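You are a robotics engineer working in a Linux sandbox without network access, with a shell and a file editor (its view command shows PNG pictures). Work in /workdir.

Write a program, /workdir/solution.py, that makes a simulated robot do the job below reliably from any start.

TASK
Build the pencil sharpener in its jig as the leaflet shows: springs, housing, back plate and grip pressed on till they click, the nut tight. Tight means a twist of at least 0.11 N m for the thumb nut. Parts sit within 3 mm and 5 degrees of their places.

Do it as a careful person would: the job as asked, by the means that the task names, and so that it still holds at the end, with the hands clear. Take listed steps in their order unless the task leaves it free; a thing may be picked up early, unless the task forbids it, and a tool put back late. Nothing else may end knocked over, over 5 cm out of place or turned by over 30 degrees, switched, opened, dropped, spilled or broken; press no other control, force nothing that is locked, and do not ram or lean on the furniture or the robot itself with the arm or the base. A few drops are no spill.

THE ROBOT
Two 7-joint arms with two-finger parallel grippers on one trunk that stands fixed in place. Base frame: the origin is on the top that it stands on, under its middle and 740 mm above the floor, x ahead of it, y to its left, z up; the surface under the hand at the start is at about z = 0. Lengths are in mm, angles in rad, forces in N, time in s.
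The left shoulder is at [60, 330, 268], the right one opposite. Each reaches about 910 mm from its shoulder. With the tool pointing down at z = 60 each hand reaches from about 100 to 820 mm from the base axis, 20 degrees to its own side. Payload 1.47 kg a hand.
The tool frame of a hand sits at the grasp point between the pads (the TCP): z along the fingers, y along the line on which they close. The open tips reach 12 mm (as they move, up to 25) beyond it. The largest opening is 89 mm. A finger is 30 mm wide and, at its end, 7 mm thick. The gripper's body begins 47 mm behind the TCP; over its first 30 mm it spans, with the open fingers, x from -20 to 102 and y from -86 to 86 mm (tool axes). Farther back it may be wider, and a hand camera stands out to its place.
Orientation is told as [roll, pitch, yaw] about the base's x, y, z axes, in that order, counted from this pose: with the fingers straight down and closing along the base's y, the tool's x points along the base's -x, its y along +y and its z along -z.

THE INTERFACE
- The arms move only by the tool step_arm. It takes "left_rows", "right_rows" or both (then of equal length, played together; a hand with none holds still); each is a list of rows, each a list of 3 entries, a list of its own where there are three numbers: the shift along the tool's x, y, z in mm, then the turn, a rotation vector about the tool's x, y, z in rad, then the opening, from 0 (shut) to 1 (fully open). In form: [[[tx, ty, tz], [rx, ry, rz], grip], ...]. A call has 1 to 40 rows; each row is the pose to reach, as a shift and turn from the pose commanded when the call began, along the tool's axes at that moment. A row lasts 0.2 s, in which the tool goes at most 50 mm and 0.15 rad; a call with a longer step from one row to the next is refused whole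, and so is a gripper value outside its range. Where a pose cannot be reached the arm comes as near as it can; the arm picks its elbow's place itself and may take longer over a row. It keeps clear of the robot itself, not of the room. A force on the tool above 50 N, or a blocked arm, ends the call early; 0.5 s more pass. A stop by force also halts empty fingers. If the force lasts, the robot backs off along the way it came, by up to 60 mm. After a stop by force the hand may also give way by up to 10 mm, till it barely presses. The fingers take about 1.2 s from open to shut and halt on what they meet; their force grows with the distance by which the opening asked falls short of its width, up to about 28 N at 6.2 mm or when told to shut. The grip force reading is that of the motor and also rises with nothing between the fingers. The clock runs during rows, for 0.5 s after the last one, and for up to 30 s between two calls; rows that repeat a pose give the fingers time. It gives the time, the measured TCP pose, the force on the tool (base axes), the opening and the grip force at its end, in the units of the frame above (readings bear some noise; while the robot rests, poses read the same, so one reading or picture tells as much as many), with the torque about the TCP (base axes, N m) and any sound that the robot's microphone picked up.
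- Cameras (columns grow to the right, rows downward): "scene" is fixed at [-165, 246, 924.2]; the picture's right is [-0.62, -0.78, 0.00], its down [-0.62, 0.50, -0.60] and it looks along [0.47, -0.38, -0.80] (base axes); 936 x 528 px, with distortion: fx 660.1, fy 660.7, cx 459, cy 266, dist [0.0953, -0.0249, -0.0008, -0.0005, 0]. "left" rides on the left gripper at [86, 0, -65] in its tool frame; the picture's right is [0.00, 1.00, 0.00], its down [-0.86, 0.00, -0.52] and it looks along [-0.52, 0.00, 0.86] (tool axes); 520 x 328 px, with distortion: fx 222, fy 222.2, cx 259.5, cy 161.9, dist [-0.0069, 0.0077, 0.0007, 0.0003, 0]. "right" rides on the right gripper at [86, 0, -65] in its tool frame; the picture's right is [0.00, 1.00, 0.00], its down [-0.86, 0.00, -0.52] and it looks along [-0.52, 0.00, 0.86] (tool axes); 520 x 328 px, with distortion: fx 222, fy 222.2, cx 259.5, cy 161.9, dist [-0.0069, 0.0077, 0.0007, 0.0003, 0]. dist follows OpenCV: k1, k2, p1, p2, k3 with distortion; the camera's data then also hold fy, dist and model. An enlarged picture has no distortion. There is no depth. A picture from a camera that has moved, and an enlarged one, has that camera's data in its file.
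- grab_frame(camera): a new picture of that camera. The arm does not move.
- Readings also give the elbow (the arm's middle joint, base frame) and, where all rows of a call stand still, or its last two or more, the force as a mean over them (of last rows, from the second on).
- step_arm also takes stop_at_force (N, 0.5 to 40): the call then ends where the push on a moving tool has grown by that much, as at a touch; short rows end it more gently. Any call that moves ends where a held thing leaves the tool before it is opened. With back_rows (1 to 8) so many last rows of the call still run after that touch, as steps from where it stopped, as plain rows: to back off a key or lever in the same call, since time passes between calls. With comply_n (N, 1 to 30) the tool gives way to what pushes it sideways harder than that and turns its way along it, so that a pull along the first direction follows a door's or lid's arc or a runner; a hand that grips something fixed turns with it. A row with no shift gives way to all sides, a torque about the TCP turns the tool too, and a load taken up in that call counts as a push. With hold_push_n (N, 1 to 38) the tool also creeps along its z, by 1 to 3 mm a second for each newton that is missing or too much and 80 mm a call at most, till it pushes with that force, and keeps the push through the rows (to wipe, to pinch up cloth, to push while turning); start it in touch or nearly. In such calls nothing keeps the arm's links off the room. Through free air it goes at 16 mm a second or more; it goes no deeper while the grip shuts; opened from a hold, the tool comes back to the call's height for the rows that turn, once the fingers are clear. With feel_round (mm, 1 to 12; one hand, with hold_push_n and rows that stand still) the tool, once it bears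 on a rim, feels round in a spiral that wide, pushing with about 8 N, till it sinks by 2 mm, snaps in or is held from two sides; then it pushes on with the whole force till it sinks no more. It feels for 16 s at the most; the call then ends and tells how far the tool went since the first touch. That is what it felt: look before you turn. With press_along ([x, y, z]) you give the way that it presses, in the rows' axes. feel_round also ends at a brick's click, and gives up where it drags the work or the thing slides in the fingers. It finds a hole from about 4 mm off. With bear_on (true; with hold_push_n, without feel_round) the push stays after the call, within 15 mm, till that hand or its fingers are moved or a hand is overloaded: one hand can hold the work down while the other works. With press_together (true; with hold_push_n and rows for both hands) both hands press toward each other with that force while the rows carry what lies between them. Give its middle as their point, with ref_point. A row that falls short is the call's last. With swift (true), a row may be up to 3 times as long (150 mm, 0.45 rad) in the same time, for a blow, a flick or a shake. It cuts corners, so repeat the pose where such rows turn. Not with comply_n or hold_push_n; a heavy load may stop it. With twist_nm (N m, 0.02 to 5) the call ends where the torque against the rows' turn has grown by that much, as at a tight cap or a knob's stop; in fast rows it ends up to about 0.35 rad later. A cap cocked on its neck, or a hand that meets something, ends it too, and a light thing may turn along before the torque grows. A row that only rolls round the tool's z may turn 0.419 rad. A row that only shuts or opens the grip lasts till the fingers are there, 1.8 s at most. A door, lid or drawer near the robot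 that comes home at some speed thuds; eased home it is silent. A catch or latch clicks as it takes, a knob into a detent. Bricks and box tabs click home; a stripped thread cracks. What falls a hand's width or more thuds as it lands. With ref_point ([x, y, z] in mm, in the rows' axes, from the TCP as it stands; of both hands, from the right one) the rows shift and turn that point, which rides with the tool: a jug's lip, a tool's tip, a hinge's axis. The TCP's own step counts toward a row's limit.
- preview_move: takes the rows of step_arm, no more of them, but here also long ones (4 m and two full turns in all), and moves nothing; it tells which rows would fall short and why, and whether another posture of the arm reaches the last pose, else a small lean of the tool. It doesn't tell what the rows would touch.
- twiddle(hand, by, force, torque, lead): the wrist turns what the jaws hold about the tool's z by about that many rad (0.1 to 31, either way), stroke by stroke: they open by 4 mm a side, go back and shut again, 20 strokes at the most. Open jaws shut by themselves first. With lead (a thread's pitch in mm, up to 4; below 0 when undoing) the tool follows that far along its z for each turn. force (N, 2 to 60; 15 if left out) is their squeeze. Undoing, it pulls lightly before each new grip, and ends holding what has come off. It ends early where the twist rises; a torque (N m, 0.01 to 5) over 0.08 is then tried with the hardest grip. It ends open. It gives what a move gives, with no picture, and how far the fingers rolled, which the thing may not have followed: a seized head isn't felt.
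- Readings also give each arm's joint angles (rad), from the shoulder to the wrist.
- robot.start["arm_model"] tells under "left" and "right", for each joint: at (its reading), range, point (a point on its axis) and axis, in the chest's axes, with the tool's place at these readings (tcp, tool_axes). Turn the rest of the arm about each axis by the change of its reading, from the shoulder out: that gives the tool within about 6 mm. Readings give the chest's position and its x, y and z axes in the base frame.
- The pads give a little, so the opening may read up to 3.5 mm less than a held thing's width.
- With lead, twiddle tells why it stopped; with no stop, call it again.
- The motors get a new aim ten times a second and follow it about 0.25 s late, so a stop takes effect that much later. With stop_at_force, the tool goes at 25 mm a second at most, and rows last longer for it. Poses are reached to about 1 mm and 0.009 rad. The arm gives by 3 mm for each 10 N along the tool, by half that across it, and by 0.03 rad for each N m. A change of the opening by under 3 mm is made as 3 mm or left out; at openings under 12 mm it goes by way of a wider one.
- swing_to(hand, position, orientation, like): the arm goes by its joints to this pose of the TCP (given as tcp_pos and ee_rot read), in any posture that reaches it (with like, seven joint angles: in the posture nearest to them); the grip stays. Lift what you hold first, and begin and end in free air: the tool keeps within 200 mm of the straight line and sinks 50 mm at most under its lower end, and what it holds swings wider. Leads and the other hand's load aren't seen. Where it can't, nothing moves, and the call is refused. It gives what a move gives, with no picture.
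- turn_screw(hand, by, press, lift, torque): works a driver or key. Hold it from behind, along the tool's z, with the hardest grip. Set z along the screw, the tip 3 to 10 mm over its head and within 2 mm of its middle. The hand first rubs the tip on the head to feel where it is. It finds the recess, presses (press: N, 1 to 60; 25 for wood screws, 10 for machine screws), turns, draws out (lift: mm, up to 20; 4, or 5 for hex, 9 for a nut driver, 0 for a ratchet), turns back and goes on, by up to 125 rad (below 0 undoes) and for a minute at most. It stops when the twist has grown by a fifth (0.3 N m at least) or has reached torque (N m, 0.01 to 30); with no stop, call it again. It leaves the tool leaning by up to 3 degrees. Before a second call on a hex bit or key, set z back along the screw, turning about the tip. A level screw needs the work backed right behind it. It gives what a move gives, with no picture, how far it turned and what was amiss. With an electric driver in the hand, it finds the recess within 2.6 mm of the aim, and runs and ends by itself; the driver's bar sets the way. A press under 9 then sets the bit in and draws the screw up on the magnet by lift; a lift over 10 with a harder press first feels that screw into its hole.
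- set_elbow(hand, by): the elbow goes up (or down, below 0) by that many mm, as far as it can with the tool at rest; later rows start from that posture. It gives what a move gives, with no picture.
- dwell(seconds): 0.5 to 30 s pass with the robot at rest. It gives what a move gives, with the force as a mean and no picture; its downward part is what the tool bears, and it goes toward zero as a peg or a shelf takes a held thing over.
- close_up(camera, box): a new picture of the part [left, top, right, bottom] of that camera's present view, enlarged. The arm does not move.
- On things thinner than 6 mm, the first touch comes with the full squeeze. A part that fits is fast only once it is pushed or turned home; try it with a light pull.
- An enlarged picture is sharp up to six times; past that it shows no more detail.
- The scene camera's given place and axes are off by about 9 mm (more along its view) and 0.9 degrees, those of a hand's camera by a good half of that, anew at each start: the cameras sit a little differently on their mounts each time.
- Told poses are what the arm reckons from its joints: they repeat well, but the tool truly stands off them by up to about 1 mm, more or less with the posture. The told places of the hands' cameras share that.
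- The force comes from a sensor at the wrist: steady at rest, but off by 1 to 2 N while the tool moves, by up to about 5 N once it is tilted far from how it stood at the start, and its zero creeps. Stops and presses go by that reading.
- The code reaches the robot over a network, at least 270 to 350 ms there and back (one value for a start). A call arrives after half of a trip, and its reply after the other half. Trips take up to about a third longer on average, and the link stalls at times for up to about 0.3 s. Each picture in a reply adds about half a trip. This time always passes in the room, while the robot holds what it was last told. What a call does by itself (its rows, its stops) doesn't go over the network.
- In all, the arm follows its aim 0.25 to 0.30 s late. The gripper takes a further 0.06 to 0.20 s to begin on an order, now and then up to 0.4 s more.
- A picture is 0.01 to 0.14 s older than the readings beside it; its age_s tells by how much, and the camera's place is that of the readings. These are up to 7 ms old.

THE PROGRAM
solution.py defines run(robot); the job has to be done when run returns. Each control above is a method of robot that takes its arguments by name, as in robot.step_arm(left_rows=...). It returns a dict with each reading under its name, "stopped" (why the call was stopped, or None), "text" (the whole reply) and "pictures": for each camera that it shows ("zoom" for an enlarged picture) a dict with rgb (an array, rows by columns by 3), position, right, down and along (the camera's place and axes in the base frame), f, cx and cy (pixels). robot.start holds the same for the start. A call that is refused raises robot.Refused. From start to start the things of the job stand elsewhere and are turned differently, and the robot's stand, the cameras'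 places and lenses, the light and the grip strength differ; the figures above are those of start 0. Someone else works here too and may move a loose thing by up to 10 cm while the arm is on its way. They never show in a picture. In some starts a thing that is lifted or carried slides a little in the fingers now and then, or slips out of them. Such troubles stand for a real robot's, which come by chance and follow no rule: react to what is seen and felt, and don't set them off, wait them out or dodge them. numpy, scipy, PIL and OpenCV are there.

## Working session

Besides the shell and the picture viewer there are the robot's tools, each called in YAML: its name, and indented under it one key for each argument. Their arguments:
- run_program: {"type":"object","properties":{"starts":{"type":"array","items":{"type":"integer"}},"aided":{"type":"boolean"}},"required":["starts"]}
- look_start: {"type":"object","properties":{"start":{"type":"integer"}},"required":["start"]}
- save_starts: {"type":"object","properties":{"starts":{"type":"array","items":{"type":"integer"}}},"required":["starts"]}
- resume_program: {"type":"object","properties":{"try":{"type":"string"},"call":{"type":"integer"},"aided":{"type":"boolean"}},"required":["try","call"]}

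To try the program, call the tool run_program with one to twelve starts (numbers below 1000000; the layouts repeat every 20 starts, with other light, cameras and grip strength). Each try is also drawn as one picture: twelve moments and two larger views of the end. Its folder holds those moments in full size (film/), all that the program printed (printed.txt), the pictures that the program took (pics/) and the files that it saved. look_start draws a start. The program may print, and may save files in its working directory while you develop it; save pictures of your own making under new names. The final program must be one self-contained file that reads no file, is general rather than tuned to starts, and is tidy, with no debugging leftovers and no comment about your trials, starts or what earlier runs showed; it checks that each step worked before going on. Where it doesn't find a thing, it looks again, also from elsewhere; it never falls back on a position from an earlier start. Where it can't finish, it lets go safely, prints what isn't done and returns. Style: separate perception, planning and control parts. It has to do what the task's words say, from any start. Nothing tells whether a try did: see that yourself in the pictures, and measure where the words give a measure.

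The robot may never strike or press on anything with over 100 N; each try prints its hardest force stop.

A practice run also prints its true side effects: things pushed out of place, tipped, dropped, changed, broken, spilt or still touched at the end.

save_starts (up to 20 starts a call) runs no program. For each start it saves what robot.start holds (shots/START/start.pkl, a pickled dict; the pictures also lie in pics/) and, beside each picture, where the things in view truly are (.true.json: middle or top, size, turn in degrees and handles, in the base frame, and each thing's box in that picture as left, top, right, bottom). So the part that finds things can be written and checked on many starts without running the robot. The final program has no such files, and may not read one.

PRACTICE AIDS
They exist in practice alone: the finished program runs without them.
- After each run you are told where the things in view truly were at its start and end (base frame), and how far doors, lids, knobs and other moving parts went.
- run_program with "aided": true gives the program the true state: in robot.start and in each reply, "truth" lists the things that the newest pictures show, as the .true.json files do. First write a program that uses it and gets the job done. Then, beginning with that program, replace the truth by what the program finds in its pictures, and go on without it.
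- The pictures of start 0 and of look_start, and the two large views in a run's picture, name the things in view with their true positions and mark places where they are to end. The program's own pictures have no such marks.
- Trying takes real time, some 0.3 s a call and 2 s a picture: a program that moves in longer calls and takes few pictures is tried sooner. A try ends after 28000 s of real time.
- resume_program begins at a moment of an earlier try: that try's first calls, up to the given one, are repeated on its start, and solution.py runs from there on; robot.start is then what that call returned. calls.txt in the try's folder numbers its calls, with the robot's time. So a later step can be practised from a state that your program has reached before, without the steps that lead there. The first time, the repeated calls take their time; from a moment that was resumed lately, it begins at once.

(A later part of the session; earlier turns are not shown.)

View /workdir/pics/o.png

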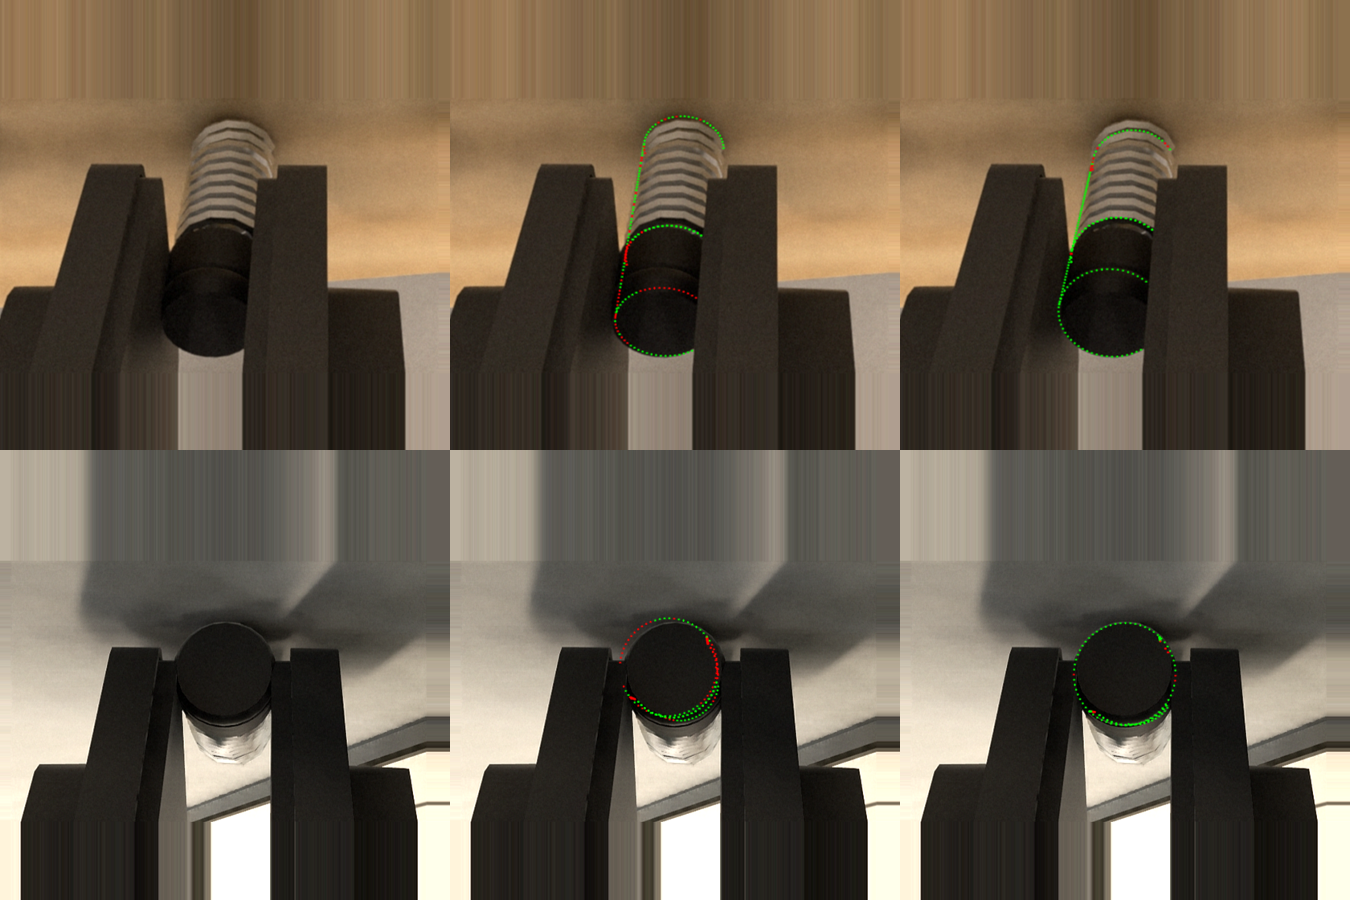

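```bash
cd /workdir; wc -l src/*.py; cat src/00_head.py src/10_shape.py src/15_parts.py
```

```text
   127 src/00_head.py
   234 src/10_shape.py
   338 src/15_parts.py
   164 src/20_view.py
    71 src/30_fit.py
   191 src/35_search.py
    94 src/36_fallen.py
   191 src/38_world.py
   440 src/40_plan.py
   179 src/50_control.py
   465 src/60_job.py
  2494 total
"""Builds the pencil sharpener in its jig, step by step as the leaflet shows.

Sections: geometry, part models, perception, planning, control, the job.
Lengths are in mm, angles in rad, forces in N.  Poses are 4x4 matrices.
A hand's frame has its origin at the TCP, z towards the wrist and x away from the camera.
The jig's frame has its origin under the spindle, on the table, and x towards the chuck's tabs.
"""
from contextlib import suppress
from copy import copy
from dataclasses import dataclass, field, replace
from functools import cached_property, partial
from itertools import islice, product

import cv2
import numpy as np
from scipy.spatial import Delaunay, cKDTree
from scipy.spatial.transform import Rotation

# =============================================================================
# Geometry
# =============================================================================

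def rigid(rotation=np.eye(3), position=(0, 0, 0)):
    pose = np.eye(4)
    pose[:3, :3], pose[:3, 3] = rotation, position
    return pose


def flat(x=0.0, y=0.0, z=0.0, yaw=0.0):
    """Pose of an upright thing."""
    c, s = np.cos(yaw), np.sin(yaw)
    return rigid([[c, -s, 0], [s, c, 0], [0, 0, 1]], (x, y, z))


def leaning(lean):
    """A turn about y that tips z towards -x."""
    return from_vector([0, 0, 0, 0, -lean, 0])


def inverse(pose):
    return rigid(pose[:3, :3].T, -pose[:3, :3].T @ pose[:3, 3])


def apply(pose, points):
    return np.asarray(points, float) @ pose[:3, :3].T + pose[:3, 3]


def apply_all(poses, points):
    """One point, or one for each, moved by each of many poses."""
    return (poses[:, :3, :3] @ np.asarray(points)[..., None])[..., 0] + poses[:, :3, 3]


def from_vector(vector):
    """Pose from a shift and a rotation vector, or many poses from as many rows."""
    vector = np.array(vector, float)
    pose = np.zeros((*vector.shape[:-1], 4, 4))
    pose[..., :3, :3], pose[..., :3, 3], pose[..., 3, 3] = Rotation.from_rotvec(vector[..., 3:]).as_matrix(), vector[..., :3], 1
    return pose


def to_vector(pose):
    return np.r_[pose[:3, 3], Rotation.from_matrix(pose[:3, :3]).as_rotvec()]


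def shifted(pose, dx=0.0, dy=0.0, dz=0.0):
    return flat(dx, dy, dz) @ pose


def yaw_of(pose):
    return float(np.arctan2(-pose[0, 1], pose[1, 1]))


def upright(pose):
    return flat(*pose[:3, 3], yaw_of(pose))


def between(a, b, share):
    return a @ from_vector(share * to_vector(inverse(a) @ b))


def steps_along(poses, shift, turn):
    """The poses after the first, with others put between them so that no step is longer than this shift and turn."""
    path = []
    for start, goal in zip(poses, poses[1:]):
        step = to_vector(inverse(start) @ goal)
        n = int(max(1, np.ceil(np.linalg.norm(step[:3]) / shift), np.ceil(np.linalg.norm(step[3:]) / turn)))
        path += [between(start, goal, (i + 1) / n) for i in range(n)]
    return path


def distance(a, b):
    return float(np.linalg.norm(a[:3, 3] - b[:3, 3]))


def distance_across(a, b):
    return float(np.linalg.norm(a[:2, 3] - b[:2, 3]))


def grid(low, high, step):
    x, y = np.meshgrid(np.arange(low[0] + step / 2, high[0], step), np.arange(low[1] + step / 2, high[1], step))
    return np.c_[x.ravel(), y.ravel()]


def at_height(xy, z):
    return np.c_[xy, np.full(len(xy), z)]


def tilt_of(pose):
    return float(np.arccos(np.clip(pose[2, 2], -1, 1)))


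def lean_of(pose):
    return float(np.arctan2(-pose[0, 2], pose[2, 2]))


def wrap(angle, period=2 * np.pi):
    return (angle + period / 2) % period - period / 2


def unit(vectors):
    return vectors / np.maximum(np.linalg.norm(vectors, axis=-1, keepdims=True), 1e-9)


def cross2(a, b):
    return a[..., 0] * b[..., 1] - a[..., 1] * b[..., 0]


# =============================================================================
# Part models
# =============================================================================

TABLE_HEIGHT = 0.4
ROUND = 24


@dataclass
class Prism:
    """An upright solid between two heights; its first loop is the outline, the others are holes."""
    loops: list
    low: float
    high: float
    colour: str = ""
    clear: bool = False

    def __post_init__(self):
        self.starts = np.vstack(self.loops)
        self.runs = np.vstack([np.roll(loop, -1, 0) - loop for loop in self.loops])
        self.corner_min, self.corner_max = self.starts.min(0), self.starts.max(0)

    def covers(self, xy):
        rise = xy[:, None, 1] - self.starts[:, 1]
        spans = (rise >= 0) != (rise - self.runs[:, 1] >= 0)
        left = cross2(self.runs, xy[:, None] - self.starts) * self.runs[:, 1] > 0
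        return (spans & left).sum(1) % 2 == 1

    @cached_property
    def corners(self):
        return np.r_[at_height(self.loops[0], self.low), at_height(self.loops[0], self.high)]

    def face(self, step):
        """Points inside the top face."""
        xy = grid(self.corner_min, self.corner_max, step)
        return at_height(xy[self.covers(xy)], self.high)

    def border(self, step):
        """Points round the top face."""
        counts = np.ceil(np.linalg.norm(self.runs, axis=1) / step).astype(int)
        xy = [start + np.outer(np.arange(n) / max(n, 1), run) for start, run, n in zip(self.starts, self.runs, counts)]
        return at_height(np.vstack(xy), self.high)

    def blocks(self, points, eye):
        """Which of the sight lines from the points to the eye pass through this solid."""
        rays = eye - points
        slope = np.where(np.abs(rays[:, 2]) < 1e-6, 1e-6, rays[:, 2])
        t = np.sort(np.c_[self.low - points[:, 2], self.high - points[:, 2]] / slope[:, None], axis=1).clip(0, 1)
        a, b = points[:, :2] + t[:, :1] * rays[:, :2], points[:, :2] + t[:, 1:] * rays[:, :2]
        near = np.flatnonzero((t[:, 1] > t[:, 0]) & (np.maximum(a, b) > self.corner_min).all(1)
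                              & (np.minimum(a, b) < self.corner_max).all(1))
        hit = np.zeros(len(points), bool)
        if len(near):
            a, step = a[near], (b - a)[near, None]
            gap = self.starts - a[:, None]
            det = cross2(step, self.runs) + 1e-12
            s, u = cross2(gap, self.runs) / det, cross2(gap, step) / det
            hit[near] = ((s > 0) & (s < 1) & (u >= 0) & (u < 1)).any(1) | self.covers(a)
        return hit


class Shape:
    """A rigid thing: solids that hide and collide, and points on the edges that a camera can see.

    An edge point has a tangent and an outward direction.  With a radius it lies inside a rounded
    edge or on a cylinder's axis, and what is seen is the silhouette at that distance from it.
    """

    def __init__(self, spacing=1.0):
        self.spacing = spacing
        self.prisms = []
        self.rows = []
        self._edges = None

    @property
    def edges(self):
        if self._edges is None:
            table = np.vstack(self.rows)
            self._edges = table[:, :3], table[:, 3:6], table[:, 6:9], table[:, 9], table[:, 10]
        return self._edges

    @cached_property
    def tops(self):
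        """Points on what a hand meets from above."""
        return np.vstack([points for p in self.prisms for points in (p.border(4 * self.spacing), p.face(8 * self.spacing))])

    @cached_property
    def corners(self):
        """Points that span the shape, and its origin, which is where it stands."""
        return np.vstack([prism.corners for prism in self.prisms] + [(0, 0, 0)])

    @cached_property
    def radius(self):
        return float(np.linalg.norm(self.corners[:, :2], axis=1).max())

    @cached_property
    def height(self):
        return float(self.corners[:, 2].max())

    @cached_property
    def middle(self):
        return (self.corners.min(0) + self.corners.max(0)) / 2

    def heights(self, pose):
        return apply(pose, self.corners)[:, 2]

    def on_table(self, pose):
        """The pose in which it comes to rest when it is let go just over the table."""
        pose = upright(pose) if tilt_of(pose) < 0.3 else pose
        return shifted(pose, dz=TABLE_HEIGHT - self.heights(pose).min())

    @cached_property
    def bounds(self):
        (x0, y0, low), (x1, y1, high) = self.corners.min(0), self.corners.max(0)
        return Prism([rectangle(x0, x1, y0, y1)], low, high)

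    def count(self, length, least=2):
        return max(least, int(round(length / self.spacing)))

    def add(self, points, tangents, outward, radius=0.0, weight=1.0):
        n = len(points)
        self.rows.append(np.c_[points, np.broadcast_to(tangents, (n, 3)), np.broadcast_to(outward, (n, 3)),
                               np.full(n, radius), np.full(n, weight)])
        self._edges = None

    def line(self, a, b, outward, radius=0.0, weight=1.0):
        a, b = np.array(a, float), np.array(b, float)
        n = self.count(np.linalg.norm(b - a))
        self.add(a + np.outer((np.arange(n) + 0.5) / n, b - a), unit(b - a), outward, radius, weight)

    def arc(self, x, y, z, r, start=0.0, sweep=2 * np.pi, side=1, radius=0.0, weight=1.0):
        n = self.count(r * sweep, int(sweep * 4))
        angle = start + sweep * (np.arange(n) + 0.5) / n
        c, s, zero = np.cos(angle), np.sin(angle), np.zeros(n)
        self.add(np.c_[x + r * c, y + r * s, zero + z], np.c_[-s, c, zero], np.c_[side * c, side * s, zero + 0.5],
                 radius, weight)

    def flanks(self, x, y, r, low, high, weight=1.0):
        """The two silhouettes of an upright cylinder."""
        for a, b in ((low, high), (high, low)):
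            self.line((x, y, a), (x, y, b), (0, 0, 0), r, weight)

    def rim(self, x0, x1, y0, y1, z, corners=(0, 0), side=1, radius=0.0, weight=1.0):
        """A level rectangle; corners are the radii at its low-x and high-x ends."""
        back, front = corners
        self.line((x0 + back, y0, z), (x1 - front, y0, z), (0, -side, 0.5), radius, weight)
        self.line((x0 + back, y1, z), (x1 - front, y1, z), (0, side, 0.5), radius, weight)
        self.line((x0, y0 + back, z), (x0, y1 - back, z), (-side, 0, 0.5), radius, weight)
        self.line((x1, y0 + front, z), (x1, y1 - front, z), (side, 0, 0.5), radius, weight)
        for x, y, r, start in corner_arcs(x0, x1, y0, y1, corners):
            if r > 1:
                self.arc(x, y, z, r, start, np.pi / 2, side, radius, weight)

    def uprights(self, x0, x1, y0, y1, low, high, corners=(0, 0), weight=1.0):
        for x, y, r, start in corner_arcs(x0, x1, y0, y1, corners):
            middle = start + np.pi / 4
            self.line((x, y, low), (x, y, high), (np.cos(middle), np.sin(middle), 0), r, weight)

    def solid(self, outline, low, high, colour, holes=(), clear=False):
        self.prisms.append(Prism([outline, *holes], low, high, colour, clear))

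    def box(self, x0, x1, y0, y1, low, high, colour, corners=(0, 0), holes=(), bevel=0.0, weight=1.0, foot=0.5):
        """A block; its top edges may be rounded by the bevel, and its foot line counts less."""
        y0, y1 = sorted((y0, y1))
        self.solid(rectangle(x0, x1, y0, y1, corners), low, high - 0.6 * bevel, colour, holes)
        inner = tuple(max(0.0, r - bevel) for r in corners)
        self.rim(x0 + bevel, x1 - bevel, y0 + bevel, y1 - bevel, high - bevel, inner, 1, bevel, weight)
        if foot:
            self.rim(x0, x1, y0, y1, low + 0.5 * bevel, corners, weight=weight * foot)
        self.uprights(x0, x1, y0, y1, low + bevel, high - bevel, corners, weight)

    def guide(self, x0, x1, y0, y1, low, high, colour, inset, taper):
        """A block whose top is chamfered."""
        y0, y1 = sorted((y0, y1))
        self.box(x0, x1, y0, y1, low, high - taper, colour)
        self.solid(rectangle(x0 + inset, x1 - inset, y0 + inset, y1 - inset), high - taper, high, colour)
        self.rim(x0 + inset, x1 - inset, y0 + inset, y1 - inset, high, weight=0.5)

    def cylinder(self, x, y, r, low, high, colour, bore=0.0, bevel=0.0, weight=1.0, foot=0.5):
        self.solid(circle(x, y, r), low, high - 0.6 * bevel, colour, [circle(x, y, bore)] if bore else ())
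        self.flanks(x, y, r, low + bevel, high - bevel, weight)
        self.arc(x, y, high - bevel, r - bevel, radius=bevel, weight=weight)
        if foot:
            self.arc(x, y, low + bevel, r, weight=weight * foot)
        if bore:
            self.arc(x, y, high - bevel, bore, side=-1, weight=weight)

    def pin(self, x, y, r, low, high, colour, tip, taper=2.0, weight=1.0):
        """A rod whose end tapers to the tip radius."""
        self.solid(circle(x, y, r), low, high - taper, colour)
        self.solid(circle(x, y, tip), high - taper, high, colour)
        self.flanks(x, y, r, low + 1, high - taper, weight)
        self.arc(x, y, high, tip, weight=weight)

    def teeth(self, count, root, tip, z, phase=0.0, weight=1.0):
        """The outline of a gear's teeth, inner ones if the tip radius is the smaller."""
        side = np.sign(tip - root)
        for middle in phase + np.arange(count) * 2 * np.pi / count:
            angles = middle + np.array([-0.7, -0.3, -0.13, 0.13, 0.3]) * 2 * np.pi / count
            corners = np.c_[np.cos(angles), np.sin(angles)] * np.c_[[root, root, tip, tip, root]]
            for a, b in zip(corners, corners[1:]):
                self.line((*a, z), (*b, z), (*(side * unit(b - a)[::-1] * [1, -1]), 0.5), weight=weight)


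def joined(bodies):
    """One shape made of several upright ones, given as (shape, pose)."""
    whole = Shape()
    for shape, pose in bodies:
        pose = upright(pose)
        turn, (x, y, z) = pose[:3, :3].T, pose[:3, 3]
        points, tangents, outward, radius, weight = shape.edges
        whole.rows.append(np.c_[apply(pose, points), tangents @ turn, outward @ turn, radius, weight])
        whole.prisms += [Prism([loop @ turn[:2, :2] + (x, y) for loop in p.loops], p.low + z, p.high + z, p.colour, p.clear)
                         for p in shape.prisms]
    return whole


def corner_arcs(x0, x1, y0, y1, corners):
    back, front = corners
    return [(x1 - front, y1 - front, front, 0.0), (x0 + back, y1 - back, back, np.pi / 2),
            (x0 + back, y0 + back, back, np.pi), (x1 - front, y0 + front, front, 1.5 * np.pi)]


def rectangle(x0, x1, y0, y1, corners=(0, 0)):
    return np.array([(x + r * np.cos(start + a), y + r * np.sin(start + a))
                     for x, y, r, start in corner_arcs(x0, x1, y0, y1, corners)
                     for a in np.linspace(0, np.pi / 2, 7 if r > 0 else 1)])


def circle(x, y, r):
    angle = np.linspace(0, 2 * np.pi, 16 if r < 6 else 32, endpoint=False)
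    return np.c_[x + r * np.cos(angle), y + r * np.sin(angle)]


BODY = (-82, 30, -29, 29)
BODY_CORNERS = (4.4, 13.5)
RODS = [(16.5, 16.5), (-16.5, -16.5)]
POSTS = [(-16.5, 16.5), (16.5, -16.5)]
ROLLER_ORBIT, CRANK_LENGTH = 10.5, 46.0


def jig_shape():
    shape = Shape(1.2)
    shape.box(-96, 54, -45, 45, 0, 10, "dark", corners=(4, 4), bevel=0.9)
    shape.box(-85.5, -29.5, -34, 34, 10, 22.5, "grey")
    shape.guide(-29.5, -23.5, -20, 20, 10, 15.5, "grey", 1.0, 1.5)
    for side in (1, -1):
        shape.box(-38, -14, side * 45, side * 67, 0, 3, "dark")
        shape.guide(6, 22, side * 23.5, side * 35.5, 10, 22.5, "grey", 1.0, 1.5)
        shape.guide(23.5, 29.5, side * 16, side * 22, 10, 15.5, "grey", 1.0, 1.5)
        for x0, x1, y0, y1 in ((-78, -66, 29.5, 35.5), (6, 18, 29.5, 35.5), (-88.5, -82.5, 12, 24), (30.5, 34.5, 16, 22)):
            shape.guide(x0, x1, side * y0, side * y1, 10, 28, "brass", 1.0, 2.0)
    return shape


def block_shape():
    shape = Shape(1.5)
    shape.box(-100, 100, -25, 25, 0, 12, "wood", corners=(4.4, 4.4), bevel=0.5)
    return shape


def chuck_shape():
    shape = Shape(1.0)
    shape.box(-23, 23, -23, 23, 0, 12, "brass", corners=(7.5, 7.5), bevel=0.7, holes=[circle(0, 0, 5.5)])
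    shape.arc(0, 0, 11.5, 5.5, side=-1)
    for side, (x, y) in zip((1, -1), RODS):
        shape.pin(x, y, 2.5, 12, 46, "steel", 1.5)
        shape.box(23, 40, side * 5, side * 13, 0, 10, "cream", bevel=1, weight=0.5)
    return shape


def front_plate_shape():
    shape = Shape(1.0)
    window, bores = (-75.5, -32.5, -23.5, 23.5), [(0, 0, 4.55)] + [(x, y, 3.1) for x, y in RODS]
    shape.box(*BODY, 0, 8, "teal", BODY_CORNERS, [rectangle(*window)] + [circle(*bore) for bore in bores], bevel=0.5)
    for z in (0, 8):
        shape.rim(*window, z, side=-1)
        for x, y, r in bores:
            shape.arc(x, y, z, r, side=-1)
    shape.cylinder(0, 0, 11, 8, 12.5, "teal", bore=8.4)
    for x, y in POSTS:
        shape.cylinder(x, y, 4, 8, 48, "teal")
        shape.pin(x, y, 2, 48, 58, "teal", 1.2)
    for lip in ((-21, 9, 24, 25.6), (-21, 9, -25.6, -24), (25, 26.6, -9, 9), (-78.6, -77, -9, 9)):
        shape.box(*lip, 8, 12, "teal", bevel=0.6, weight=0.4)
    return shape


def spring_shape():
    shape = Shape(0.5)
    shape.cylinder(0, 0, 5, 0.6, 20, "steel", weight=0.4, foot=1)
    shape.cylinder(0, 0, 5, 20, 29, "black")
    return shape


def drawer_shape():
    shape = Shape(1.0)
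    shape.solid(rectangle(-21, 21, -23, 23), 0, 54, "clear", clear=True)
    for z, inset, weight in ((2, 0, 1.0), (52, 0, 0.7), (54, 1, 0.7)):
        shape.rim(inset - 21, 21 - inset, inset - 23, 23 - inset, z, weight=weight)
    shape.uprights(-21, 21, -23, 23, 2, 52, weight=0.6)
    for side in (1, -1):
        shape.line((21, side * 20, 3), (21, side * 20, 51), (1, 0, 0))
        shape.line((side * 20, -22, 0), (side * 20, 22, 0), (side, 0, 0))
    shape.solid(rectangle(12.1, 16.3, -19.8, 19.8), 54, 54.1, "red")
    shape.rim(12.1, 16.3, -19.8, 19.8, 54.1, weight=2)
    return shape


def sleeve_shape(radius, height, bore, colour):
    shape = Shape(0.5)
    shape.cylinder(0, 0, radius, 0, height, colour, bore=bore, bevel=0.4)
    return shape


def spindle_shape():
    shape = Shape(0.5)
    shape.cylinder(0, 0, 3.5, 2, 10, "steel")
    shape.cylinder(0, 0, 8, 10, 15, "steel")
    shape.box(6.5, 14.8, -4.5, 4.5, 10.5, 14.3, "steel")
    shape.pin(ROLLER_ORBIT, 0, 2, 14.3, 40, "steel", 1.2)
    shape.cylinder(0, 0, 4, 15, 65, "steel")
    shape.box(-2.8, 2.8, -2.8, 2.8, 65, 71, "steel", weight=2, foot=1)
    shape.pin(0, 0, 2.5, 72, 84, "steel", 1.5, taper=1)
    return shape


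def roller_shape():
    shape = Shape(0.5)
    shape.cylinder(0, 0, 6, 0, 22, "steel", weight=0.4)
    shape.solid(circle(0, 0, 5), 22, 28, "brass", [circle(0, 0, 2.3)])
    shape.arc(0, 0, 28, 2.3, side=-1, weight=3)
    return shape


def ring_gear_shape():
    shape = Shape(0.8)
    shape.solid(circle(0, 0, 21), 0, 8, "cream", [circle(0, 0, 15.5)])
    shape.flanks(0, 0, 21, 0, 8)
    for z, weight in ((0, 0.5), (8, 1.0)):
        shape.arc(0, 0, z, 21, weight=weight)
    for x, y in POSTS:
        shape.cylinder(x, y, 4.7, 0, 8, "cream", bore=2.4, weight=2)
    return shape


def housing_shape():
    shape = Shape(1.5)
    inside, corners = (-79, 27, -26, 26), (1.4, 10.5)
    shape.box(*BODY, 0, 52, "red", BODY_CORNERS, [rectangle(*inside, corners)])
    for z in (0, 52):
        shape.rim(*inside, z, corners, side=-1)
    return shape


def back_plate_shape():
    shape = Shape(1.2)
    shape.box(*BODY, 3, 11, "teal", BODY_CORNERS, [circle(0, 0, 4.6)], bevel=0.6)
    shape.arc(0, 0, 11, 4.6, side=-1, weight=2)
    return shape


def crank_shape():
    shape = Shape(0.6)
    taper = np.arcsin((9 - 6) / CRANK_LENGTH)
    ends = [(0, 9, -np.pi / 2 - taper, np.pi + 2 * taper), (-CRANK_LENGTH, 6, np.pi / 2 + taper, np.pi - 2 * taper)]
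    outline = [(x + r * np.cos(a), r * np.sin(a)) for x, r, start, sweep in ends for a in start + np.linspace(0, sweep, 12)]
    shape.solid(np.array(outline), 0, 8, "steel", [rectangle(-3.2, 3.2, -3.2, 3.2)])
    for z in (0, 8):
        for x, r, start, sweep in ends:
            shape.arc(x, 0, z, r, start, sweep)
        shape.line((*outline[11], z), (*outline[12], z), (0, 1, 0.5))
        shape.line((*outline[23], z), (*outline[0], z), (0, -1, 0.5))
    for x, r, _, _ in ends:
        shape.flanks(x, 0, r, 0, 8)
    shape.rim(-3.2, 3.2, -3.2, 3.2, 8, side=-1, weight=2.5)
    shape.pin(-CRANK_LENGTH, 0, 2.5, 8, 24, "steel", 1.5)
    return shape


def grip_shape():
    shape = Shape(0.5)
    shape.cylinder(0, 0, 7.6, 0, 16.7, "cream", foot=1)
    for r, high in ((8.6, 20), (6.5, 25)):
        shape.solid(circle(0, 0, r), 19, high, "cream")
        shape.arc(0, 0, high, r)
    return shape


def nut_shape():
    shape = Shape(0.6)
    shape.cylinder(0, 0, 12, 4, 13, "brass", weight=0.5)
    shape.arc(0, 0, 13, 2.8, side=-1, weight=3)
    return shape


def leaflet_shape():
    """A white sheet on a board that leans back towards x."""
    shape = Shape(4.0)
    foot, top, half = np.array([-97.5, 0, 5]), np.array([52, 0, 263]), np.array([0, 210, 0])
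    for side, end in ((-1, foot), (1, top)):
        shape.line(foot + side * half, top + side * half, (0, side, 0))
        shape.line(end - half, end + half, side * unit(top - foot))
    stairs = np.linspace(foot, top, 21)
    for (x0, _, z0), (x1, _, z1) in zip(stairs, stairs[1:]):
        shape.solid(rectangle(x0, x1 + 4, -210, 210), z0 - 5, z1, "white", clear=True)
    return shape


def arm_base_shape():
    shape = Shape(2.0)
    shape.solid(circle(0, 0, 63), 0, 10, "white")
    for low, high in ((0, 30), (30, 60), (60, 100), (100, 150), (150, 210)):
        shape.solid(circle(0, 0, 47), low, high, "white")
    shape.solid(circle(0, 0, 60), 210, 320, "white")
    return shape


def trunk_shape():
    shape = Shape(2.0)
    for low, high in ((0, 20), (20, 60)):
        shape.solid(circle(0, 0, 50), low, high, "dark")
    shape.solid(rectangle(-50, 75, -25, 25), 85, 118, "dark")
    shape.solid(circle(-75, 0, 36), 85, 125, "dark")
    for low in range(120, 720, 40):
        shape.solid(circle(-0.3 * (low - 100), 0, 25), low, low + 40, "dark")
    return shape


FULL_OPENING = 88.8
PAD_HALF_WIDTH = 16.0
TOOL_AXES = np.array([-1.0, 1.0, -1.0])


def finger_reach(opening):
    """How far the tips lie beyond the TCP; the fingers swing on links."""
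    return float(np.sqrt(55 ** 2 - (opening / 2 - 8.93) ** 2) - 30.04)


def finger_boxes(opening):
    """The fingers as boxes (x0, x1, y0, y1, z0) in the hand's frame."""
    tip, gap = -finger_reach(opening), opening / 2
    finger = [(-16, 16, gap, gap + 7, tip), (-8, 8, gap + 7, gap + 14, tip + 8), (-18, 18, gap, gap + 30, tip + 41),
              (-20, 20, gap, gap + 42, tip + 55), (-9, 9, gap, gap + 52, tip + 61)]
    return finger + [(x0, x1, -y1, -y0, z) for x0, x1, y0, y1, z in finger]


def hand_boxes(opening):
    body = [(-24, 24, -53, 53, 48), (-38, 38, -53, 53, 75), (0, 64, -22, 22, 80), (-48, 48, -48, 48, 130)]
    return finger_boxes(opening) + body + [(-104, 0, -40, 40, 67), (-122, 0, -40, 40, 84)]


def fingers_shape(opening):
    """What the fingers hide from the hand's own camera."""
    shape = Shape()
    for x0, x1, y0, y1, z in finger_boxes(opening):
        shape.solid(rectangle(x0, x1, y0, y1), z, 80, "black")
    return shape


@dataclass
class Grasp:
    """Where the fingers take a part: a spot on it, the height of the tips, its width there and the hand's heading.

    aside puts the spot that far towards the camera's edge of the pads.  The hand leans about the lower corners of its tips.
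    gape is how much wider than the part the fingers are opened.  All this is told in the part's frame, or in one set in it.
    """
    x: float
    y: float
    tip: float
    width: float
    yaw: float
    aside: float = 0.0
    lean: float = 0.0
    gape: float = 12.0
    frame: np.ndarray = field(default_factory=flat)

    @property
    def hand(self):
        """The hand's pose in the part's frame."""
        edge = np.copysign(PAD_HALF_WIDTH, self.lean)
        corner = flat(self.x, self.y, self.tip, self.yaw) @ flat(self.aside - edge) @ leaning(self.lean)
        return self.frame @ corner @ flat(edge, 0, finger_reach(self.width))

    @property
    def opening(self):
        return min(self.width + self.gape, FULL_OPENING)


def grasps(x, y, tip, width, yaw=np.pi, ways=2, aside=0.0):
    return [Grasp(x, y, tip, width, yaw + i * 2 * np.pi / ways, aside) for i in range(ways)]


@dataclass(eq=False)
class Part:
    """A thing on the table, and for the sharpener's parts how it is taken and fitted.

    turns: in how many ways it looks the same when turned.  seat: its place in the jig's frame.
    halts: the heights above the seat at which it is lined up, each with the part that it has to meet.
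    grasps: how it is held to be fitted, best first.  handles: how else it may be held to be moved.
    rest: the height above the seat at which it comes to a stop, or is let go if the fingers have no room lower down.
    peek: how far the hand stands back along its x at a halt, so that the part doesn't hide what it has to meet.
    touch: the force at which its last descent is stopped.
    sure: the score from which on a search counts as having found it.
    """
    name: str
    shape: Shape
    turns: int = 1
    seat: np.ndarray = None
    halts: list = ()
    grasps: list = ()
    handles: list = ()
    rest: float = 0.0
    slides_home: bool = False
    clicks: bool = False
    peek: float = 0.0
    touch: float = 5.0
    sure: float = 0.55

    @property
    def tilts(self):
        """How it may come to rest and be taken again: upright, on its side or on its head."""
        return (0, np.pi / 2, np.pi) if self.turns == ROUND else (0,)

    @property
    def waist(self):
        """The height at which it is taken when it has fallen over: near the top of its widest stretch."""
        return max(self.shape.prisms, key=lambda prism: (prism.corner_max[0], prism.high)).high - 5

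    def stance(self, held):
        """How it is set down by a hand that holds it so and has no heading: as near to upright as the hand can lean."""
        leans = [wrap(side * tilt - lean_of(held)) * (abs(held[1, 2]) < 0.7) for tilt in self.tilts for side in (1, -1)]
        return self.shape.on_table(leaning(next((lean for lean in leans if -1.2 < lean < 0.7), leans[0])) @ held)


CRANK_SAG = 0.16
TRUNK, ARM_BASE = trunk_shape(), arm_base_shape()
JIG = Part("jig", jig_shape(), seat=flat(), sure=0.22)
BLOCK = Part("pegged block", block_shape())
LEAFLET = Part("leaflet", leaflet_shape())
CHUCK = Part("chuck", chuck_shape(), 1, flat(0, 0, 10), [(21, JIG)], grasps(-11.75, 0, 3, 46),
             grasps(*RODS[0], 20, 5, ways=12) + grasps(*RODS[1], 20, 5, ways=12))
FRONT = Part("front plate", front_plate_shape(), 1, flat(0, 0, 22.5), [(38, JIG)], grasps(-20, 0, 2, 58),
             grasps(*POSTS[0], 28, 8, ways=12) + grasps(*POSTS[1], 28, 8, ways=12))
SPRINGS = [Part(f"spring {i + 1}", spring_shape(), ROUND, flat(x, y, 30.5), [(30, CHUCK)], grasps(0, 0, 20, 10, 0.75 * np.pi),
                rest=2.2, clicks=True) for i, (x, y) in enumerate(RODS)]
BUSH = Part("bush", sleeve_shape(8, 14, 4.05, "brass"), ROUND, flat(0, 0, 30.5), [(48, FRONT), (8, FRONT)],
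            grasps(0, 0, 8, 16, 1.25 * np.pi, aside=12.7), grasps(0, 0, 2, 16, ways=1), rest=1.5, slides_home=True, touch=1.5)
DRAWER = Part("drawer", drawer_shape(), 1, flat(-54, 0, 22.5), [(16, FRONT)], grasps(0, 0, 32, 46),
              grasps(0, 0, 32, 42, np.pi / 2), sure=0.42)
SPINDLE = Part("spindle", spindle_shape(), 1, flat(0, 0, 34.5, np.pi), [(14, BUSH)], grasps(0, 0, 46, 8, 0))
ROLLER = Part("roller", roller_shape(), ROUND, flat(-ROLLER_ORBIT, 0, 49.5), [(29, SPINDLE)], grasps(0, 0, 20, 12),
              rest=13, slides_home=True, peek=3)
RING = Part("ring gear", ring_gear_shape(), 2, flat(0, 0, 70.5), [(14, FRONT)], grasps(0, 0, 2, 42, 0.75 * np.pi),
            [Grasp(0, 0, 1.5, 42, 0.75 * np.pi + turn) for turn in (0, -0.3, 0.3, -0.55, 0.55)] + [Grasp(0, 0, 1.5, 56, np.pi / 4)])
HOUSING = Part("housing", housing_shape(), 1, flat(0, 0, 30.5), [(56, FRONT), (8, FRONT)], grasps(-26, 0, 36, 58),
               grasps(-80.5, 0, 36, 3, np.pi / 2) + grasps(28.5, 0, 36, 3, np.pi / 2), rest=1.4, clicks=True)
BACK = Part("back plate", back_plate_shape(), 1, flat(0, 0, 79.5), [(41, SPINDLE), (7, HOUSING)], grasps(-22, 0, 4.5, 58),
            rest=0.7, clicks=True)
COLLAR = Part("collar", sleeve_shape(9, 8, 4.85, "black"), ROUND, flat(0, 0, 90.5), [(32, SPINDLE)], grasps(0, 0, 2, 18, ways=4),
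              grasps(0, 0, 0.6, 18, ways=1), peek=8)
CRANK = Part("crank", crank_shape(), 1, flat(0, 0, 99.5), [(23, SPINDLE)], grasps(-8, 0, 2, 18),
             grasps(-CRANK_LENGTH, 0, 10, 5, ways=24), peek=8)
NUT = Part("thumb nut", nut_shape(), ROUND, flat(0, 0, 107.5), [(15, SPINDLE)], grasps(0, 0, 5, 24, ways=4),
           grasps(0, 0, 0.8, 24, ways=1), rest=5, peek=12, touch=3)
GRIP = Part("grip", grip_shape(), ROUND, flat(-CRANK_LENGTH, 0, 107.5), [(20, CRANK)], grasps(0, 0, 10, 17, ways=4),
            rest=0.9, clicks=True, peek=6, sure=0.38)
STEPS = [CHUCK, FRONT, *SPRINGS, BUSH, DRAWER, SPINDLE, ROLLER, RING, HOUSING, BACK, COLLAR, CRANK, NUT, GRIP]
PEGS = {SPINDLE: flat(-70, 0, 2), ROLLER: flat(-15, 0, 12), SPRINGS[0]: flat(30, 0, 12), SPRINGS[1]: flat(75, 0, 12)}
TURNING = [SPINDLE, ROLLER, CRANK, NUT, GRIP]
```

```bash
cd /workdir; cat src/20_view.py src/30_fit.py
```

```text
# =============================================================================
# Perception
# =============================================================================

class View:
    """An undistorted picture by a hand's camera (x right, y down, z along the view), and how the hand stood."""

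    def __init__(self, picture, hand, mount, opening):
        self.rgb = picture["rgb"]
        self.focal = picture["f"]
        self.centre = np.array([picture["cx"], picture["cy"]])
        self.size = np.array(self.rgb.shape[1::-1])
        self.hand, self.opening, self.fingers = hand, opening, (fingers_shape(opening), hand)
        self.pose = hand @ mount
        self._slopes = {}

    @cached_property
    def channels(self):
        """Brightness and two colour differences."""
        r, g, b = cv2.split(self.rgb.astype(np.float32))
        return cv2.merge([(r + g + b) / 3, r - g, (r + g) / 2 - b])

    def free_of(self, bodies=()):
        """One in the picture; zero at its border and where the fingers or these bodies are."""
        mask = np.zeros(self.size[::-1], np.float32)
        mask[1:-1, 1:-1] = 1
        for shape, pose in (self.fingers, *bodies):
            for prism in shape.prisms:
                pixels = self.project(apply(pose, prism.corners)).clip(-9999, 9999).astype(np.int32)
                cv2.fillConvexPoly(mask, cv2.convexHull(pixels), 0)
        return cv2.erode(mask, np.ones((7, 7)))

    @cached_property
    def clear(self):
        return self.free_of()

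    def sample(self, picture, points):
        """A picture's values where these points show; zero outside it."""
        if not len(points):
            return np.zeros((0, *picture.shape[2:]))
        pixels = self.project(points).astype(np.float32)
        rows = pixels.reshape(len(pixels), -1, 2)
        values = cv2.remap(picture, rows[..., 0], rows[..., 1], cv2.INTER_LINEAR)
        return values.reshape(*pixels.shape[:-1], *picture.shape[2:])

    def tints(self, points, bodies):
        """Brightness, red over green and yellow over blue, as logarithms, at those of the points that can be seen."""
        points = points[(self.sample(self.clear, points) > 0.99) & ~hidden(points, self.pose[:3, 3], bodies)]
        r, g, b = np.log(self.sample(self.rgb, points) + 6.0).T
        return np.c_[(r + g + b) / 3, r - g, (r + g) / 2 - b]

    def project(self, points):
        local = (points - self.pose[:3, 3]) @ self.pose[:3, :3]
        return self.centre + self.focal * local[..., :2] / np.maximum(local[..., 2:], 1.0)

    def rays(self, pixels):
        pixels = (np.asarray(pixels, float) - self.centre) / self.focal
        return np.concatenate([pixels, np.ones_like(pixels[..., :1])], -1) @ self.pose[:3, :3].T

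    def onto_plane(self, pixels, z):
        rays = self.rays(pixels)
        return self.pose[:3, 3] + rays * (z - self.pose[2, 3]) / np.minimum(rays[..., 2:], -1e-3)

    def contains(self, pixels, margin=3):
        return ((pixels > margin) & (pixels < self.size - 1 - margin)).all(-1)

    def slopes(self, blur):
        """The channels' gradients by column and by row, and the brightness."""
        if blur not in self._slopes:
            picture = cv2.GaussianBlur(self.channels, (0, 0), blur)
            self._slopes[blur] = [cv2.Scharr(picture, -1, dx, 1 - dx, scale=blur / 32) for dx in (1, 0)]
            self._slopes[blur].append(picture[..., 0] + 25.0)
        return self._slopes[blur]

    def edge_strength(self, pixels, normals, offsets, blur):
        """At places along each normal: the slope across the edge, and its contrast if it runs the expected way."""
        tangents = normals[:, ::-1] * [-1, 1]
        across = along = level = 0.0
        for slide in (-1.5 * blur, 0.0, 1.5 * blur):
            at = ((pixels + slide * tangents)[:, None] + offsets[:, None] * normals[:, None]).astype(np.float32)
            gx, gy, light = (cv2.remap(g, at[..., 0], at[..., 1], cv2.INTER_LINEAR, borderMode=cv2.BORDER_REPLICATE)
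                             for g in self.slopes(blur))
            across = across + gx * normals[:, None, :1] + gy * normals[:, None, 1:]
            along = along + gx * tangents[:, None, :1] + gy * tangents[:, None, 1:]
            level = level + light
        size = np.linalg.norm(across, axis=2)
        return size, np.maximum(0.0, size - 0.8 * np.linalg.norm(along, axis=2)) / level


def hidden(points, eye, bodies):
    """Which points the bodies, as (shape, pose), hide from the eye."""
    result = np.zeros(len(points), bool)
    for shape, pose in bodies:
        back = inverse(pose)
        local, local_eye = apply(back, points), apply(back, eye)
        behind = np.flatnonzero(~result & shape.bounds.blocks(local, local_eye))
        for prism in shape.prisms:
            if len(behind) and not prism.clear:
                hit = prism.blocks(local[behind], local_eye)
                result[behind[hit]], behind = True, behind[~hit]
    return result


def contour(shape, pose, eye):
    """The shape's edge points as seen from the eye: places, tangents, outward directions and which of them exist."""
    points, tangents, outward, radius, _ = shape.edges
    standing = (radius > 0) & (np.abs(tangents[:, 2]) > 0.99)
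    points, tangents, outward = apply(pose, points), tangents @ pose[:3, :3].T, outward @ pose[:3, :3].T
    sight = unit(points - eye)
    side = unit(np.cross(tangents, sight))
    facing = (side * outward).sum(1)
    side[facing < -1e-6] *= -1
    on_corner = np.abs(outward).sum(1) > 1e-6
    exists = ~(standing & on_corner & (np.abs(facing) < 0.7))
    outward = np.where(standing[:, None], side, outward)
    on_silhouette = standing | ((outward * sight).sum(1) > -0.35)
    side = np.where(on_silhouette[:, None], side, unit(outward + 0.5 * pose[:3, 2]))
    return points + radius[:, None] * side, tangents, outward, exists


class EdgeTrace:
    """The visible edge points of a shape in one view, with the picture's edges along their normals."""

    def __init__(self, view, shape, pose, others, reach, blur=1.0):
        eye = view.pose[:3, 3]
        points, tangents, outward, exists = contour(shape, pose, eye)
        pixels = view.project(points)
        index = np.flatnonzero(exists & view.contains(pixels))
        index = index[~hidden(points[index] + 0.25 * outward[index], eye, [(shape, pose)])]
        free = points[index] + 0.25 * outward[index] + 0.8 * unit(eye - points[index])
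        index = index[~hidden(free, eye, [view.fingers, *others])]
        self.view, self.index = view, index
        self.points, self.pixels = points[index], pixels[index]
        run = view.project(self.points + 0.01 * tangents[index]) - self.pixels
        self.normals = unit(run)[:, ::-1] * [1, -1]
        self.scale = view.focal / np.linalg.norm(pose[:3, 3] - eye)
        self.weights = shape.edges[4][index] * np.minimum(1.0, np.linalg.norm(run, axis=1) / 0.01 / self.scale + 0.1)
        steps = int(np.ceil(max(4.0, reach * self.scale) / (0.6 * blur)))
        self.offsets = np.arange(-steps, steps + 1) * 0.6 * blur
        if len(index):
            size, strength = view.edge_strength(self.pixels, self.normals, self.offsets, blur)
            self._find_peaks(size, strength)

    def _find_peaks(self, size, strength):
        before, here, after = size[:, :-2], size[:, 1:-1], size[:, 2:]
        peak = (here > before) & (here >= after)
        quality = strength[:, 1:-1] ** 2
        quality = np.where(peak, quality / (quality + 0.025 ** 2), 0.0)
        bend = np.minimum(before - 2 * here + after, -1e-9)
        place = self.offsets[1:-1] + np.clip(0.5 * (before - after) / bend, -1, 1) * (self.offsets[1] - self.offsets[0])
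        best = np.argsort(-quality, axis=1)[:, :max(4, len(self.offsets) // 8)]
        self.peaks, self.quality = np.take_along_axis(place, best, 1), np.take_along_axis(quality, best, 1)

    def displacement(self, points):
        return ((self.view.project(points) - self.pixels) * self.normals).sum(-1)

    def match(self, shift, width):
        """For edge points shifted along their normals: how far off the picture's edge is, and how sure that is."""
        miss = self.peaks - shift[:, None]
        share = self.quality * np.exp(-0.5 * (miss / width) ** 2)
        total = share.sum(1)
        return (share * miss).sum(1) / (total + 1e-9), total / (total + 0.25), share.max(1)


@dataclass
class Fit:
    """A pose found in pictures, and the share of its edges that the pictures bear out."""
    pose: np.ndarray
    score: float


def best_of(fits):
    return max(fits, key=lambda fit: fit.score, default=Fit(flat(), 0.0))


def sensitivities(trace, pivot):
    """How far each edge point moves across its edge, in pixels, for small shifts and turns about the pivot."""
    arms = trace.points - pivot[:3, 3]
    moves = [np.broadcast_to(axis, arms.shape) for axis in pivot[:3, :3].T]
    moves += [np.cross(axis, arms) for axis in pivot[:3, :3].T]
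    return np.stack([trace.displacement(trace.points + 1e-4 * move) / 1e-4 for move in moves], 1)


def traces_of(views, shape, pose, others, width):
    traces = []
    for view in views:
        scale = view.focal / np.linalg.norm(pose[:3, 3] - view.pose[:3, 3])
        trace = EdgeTrace(view, shape, pose, others, 2.5 * width, 1.0 if width * scale < 5 else 2.0)
        if len(trace.index):
            traces.append(trace)
    return traces


def settle(traces, jacobians, width, spread, offset):
    """The step in the unknowns that lays the edge points on the pictures' edges, given their prior spread."""
    step = np.zeros(len(spread))
    for _ in range(8):
        matrix, pull = np.diag(spread ** -2.0), -(offset + step) / spread ** 2
        for trace, jacobian in zip(traces, jacobians):
            pixels = max(0.8, width * trace.scale)
            miss, sure, _ = trace.match(jacobian @ step, pixels)
            weight = sure * trace.weights / (3 * pixels ** 2)
            matrix += jacobian.T @ (jacobian * weight[:, None])
            pull += jacobian.T @ (weight * miss)
        step += np.linalg.solve(matrix, pull)
    return step


def rate(views, shape, pose, others=(), width=0.25):
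    traces = traces_of(views, shape, pose, others, width)
    if not traces:
        return Fit(pose, 0.0)
    found = np.concatenate([t.match(np.zeros(len(t.index)), max(1.0, width * t.scale))[2] for t in traces])
    weights = np.concatenate([t.weights for t in traces])
    return Fit(pose, float(found @ weights / (weights.sum() + 3)))


def likeliest(views, shape, poses, others, count):
    """The poses, of many rough ones, that the views bear out best."""
    return sorted(poses, key=lambda pose: -rate(views, shape, pose, others, 1.5).score)[:count]


def refine(views, shape, pose, spread, others=(), widths=(1.5, 0.8, 0.4, 0.2, 0.2), pivot=None, width=0.25):
    """Fits a shape's pose; spread is the uncertainty of the given pose along and about the pivot's axes."""
    pivot = pose if pivot is None else pivot
    spread, rest = np.array(spread, float), inverse(pivot) @ pose
    offset = np.zeros(6)
    for stage in widths:
        frame = pivot @ from_vector(offset)
        traces = traces_of(views, shape, frame @ rest, others, stage)
        step = settle(traces, [sensitivities(trace, frame) for trace in traces], stage, spread, offset)
        offset = to_vector(from_vector(offset) @ from_vector(step))
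    return rate(views, shape, pivot @ from_vector(offset) @ rest, others, width)
```

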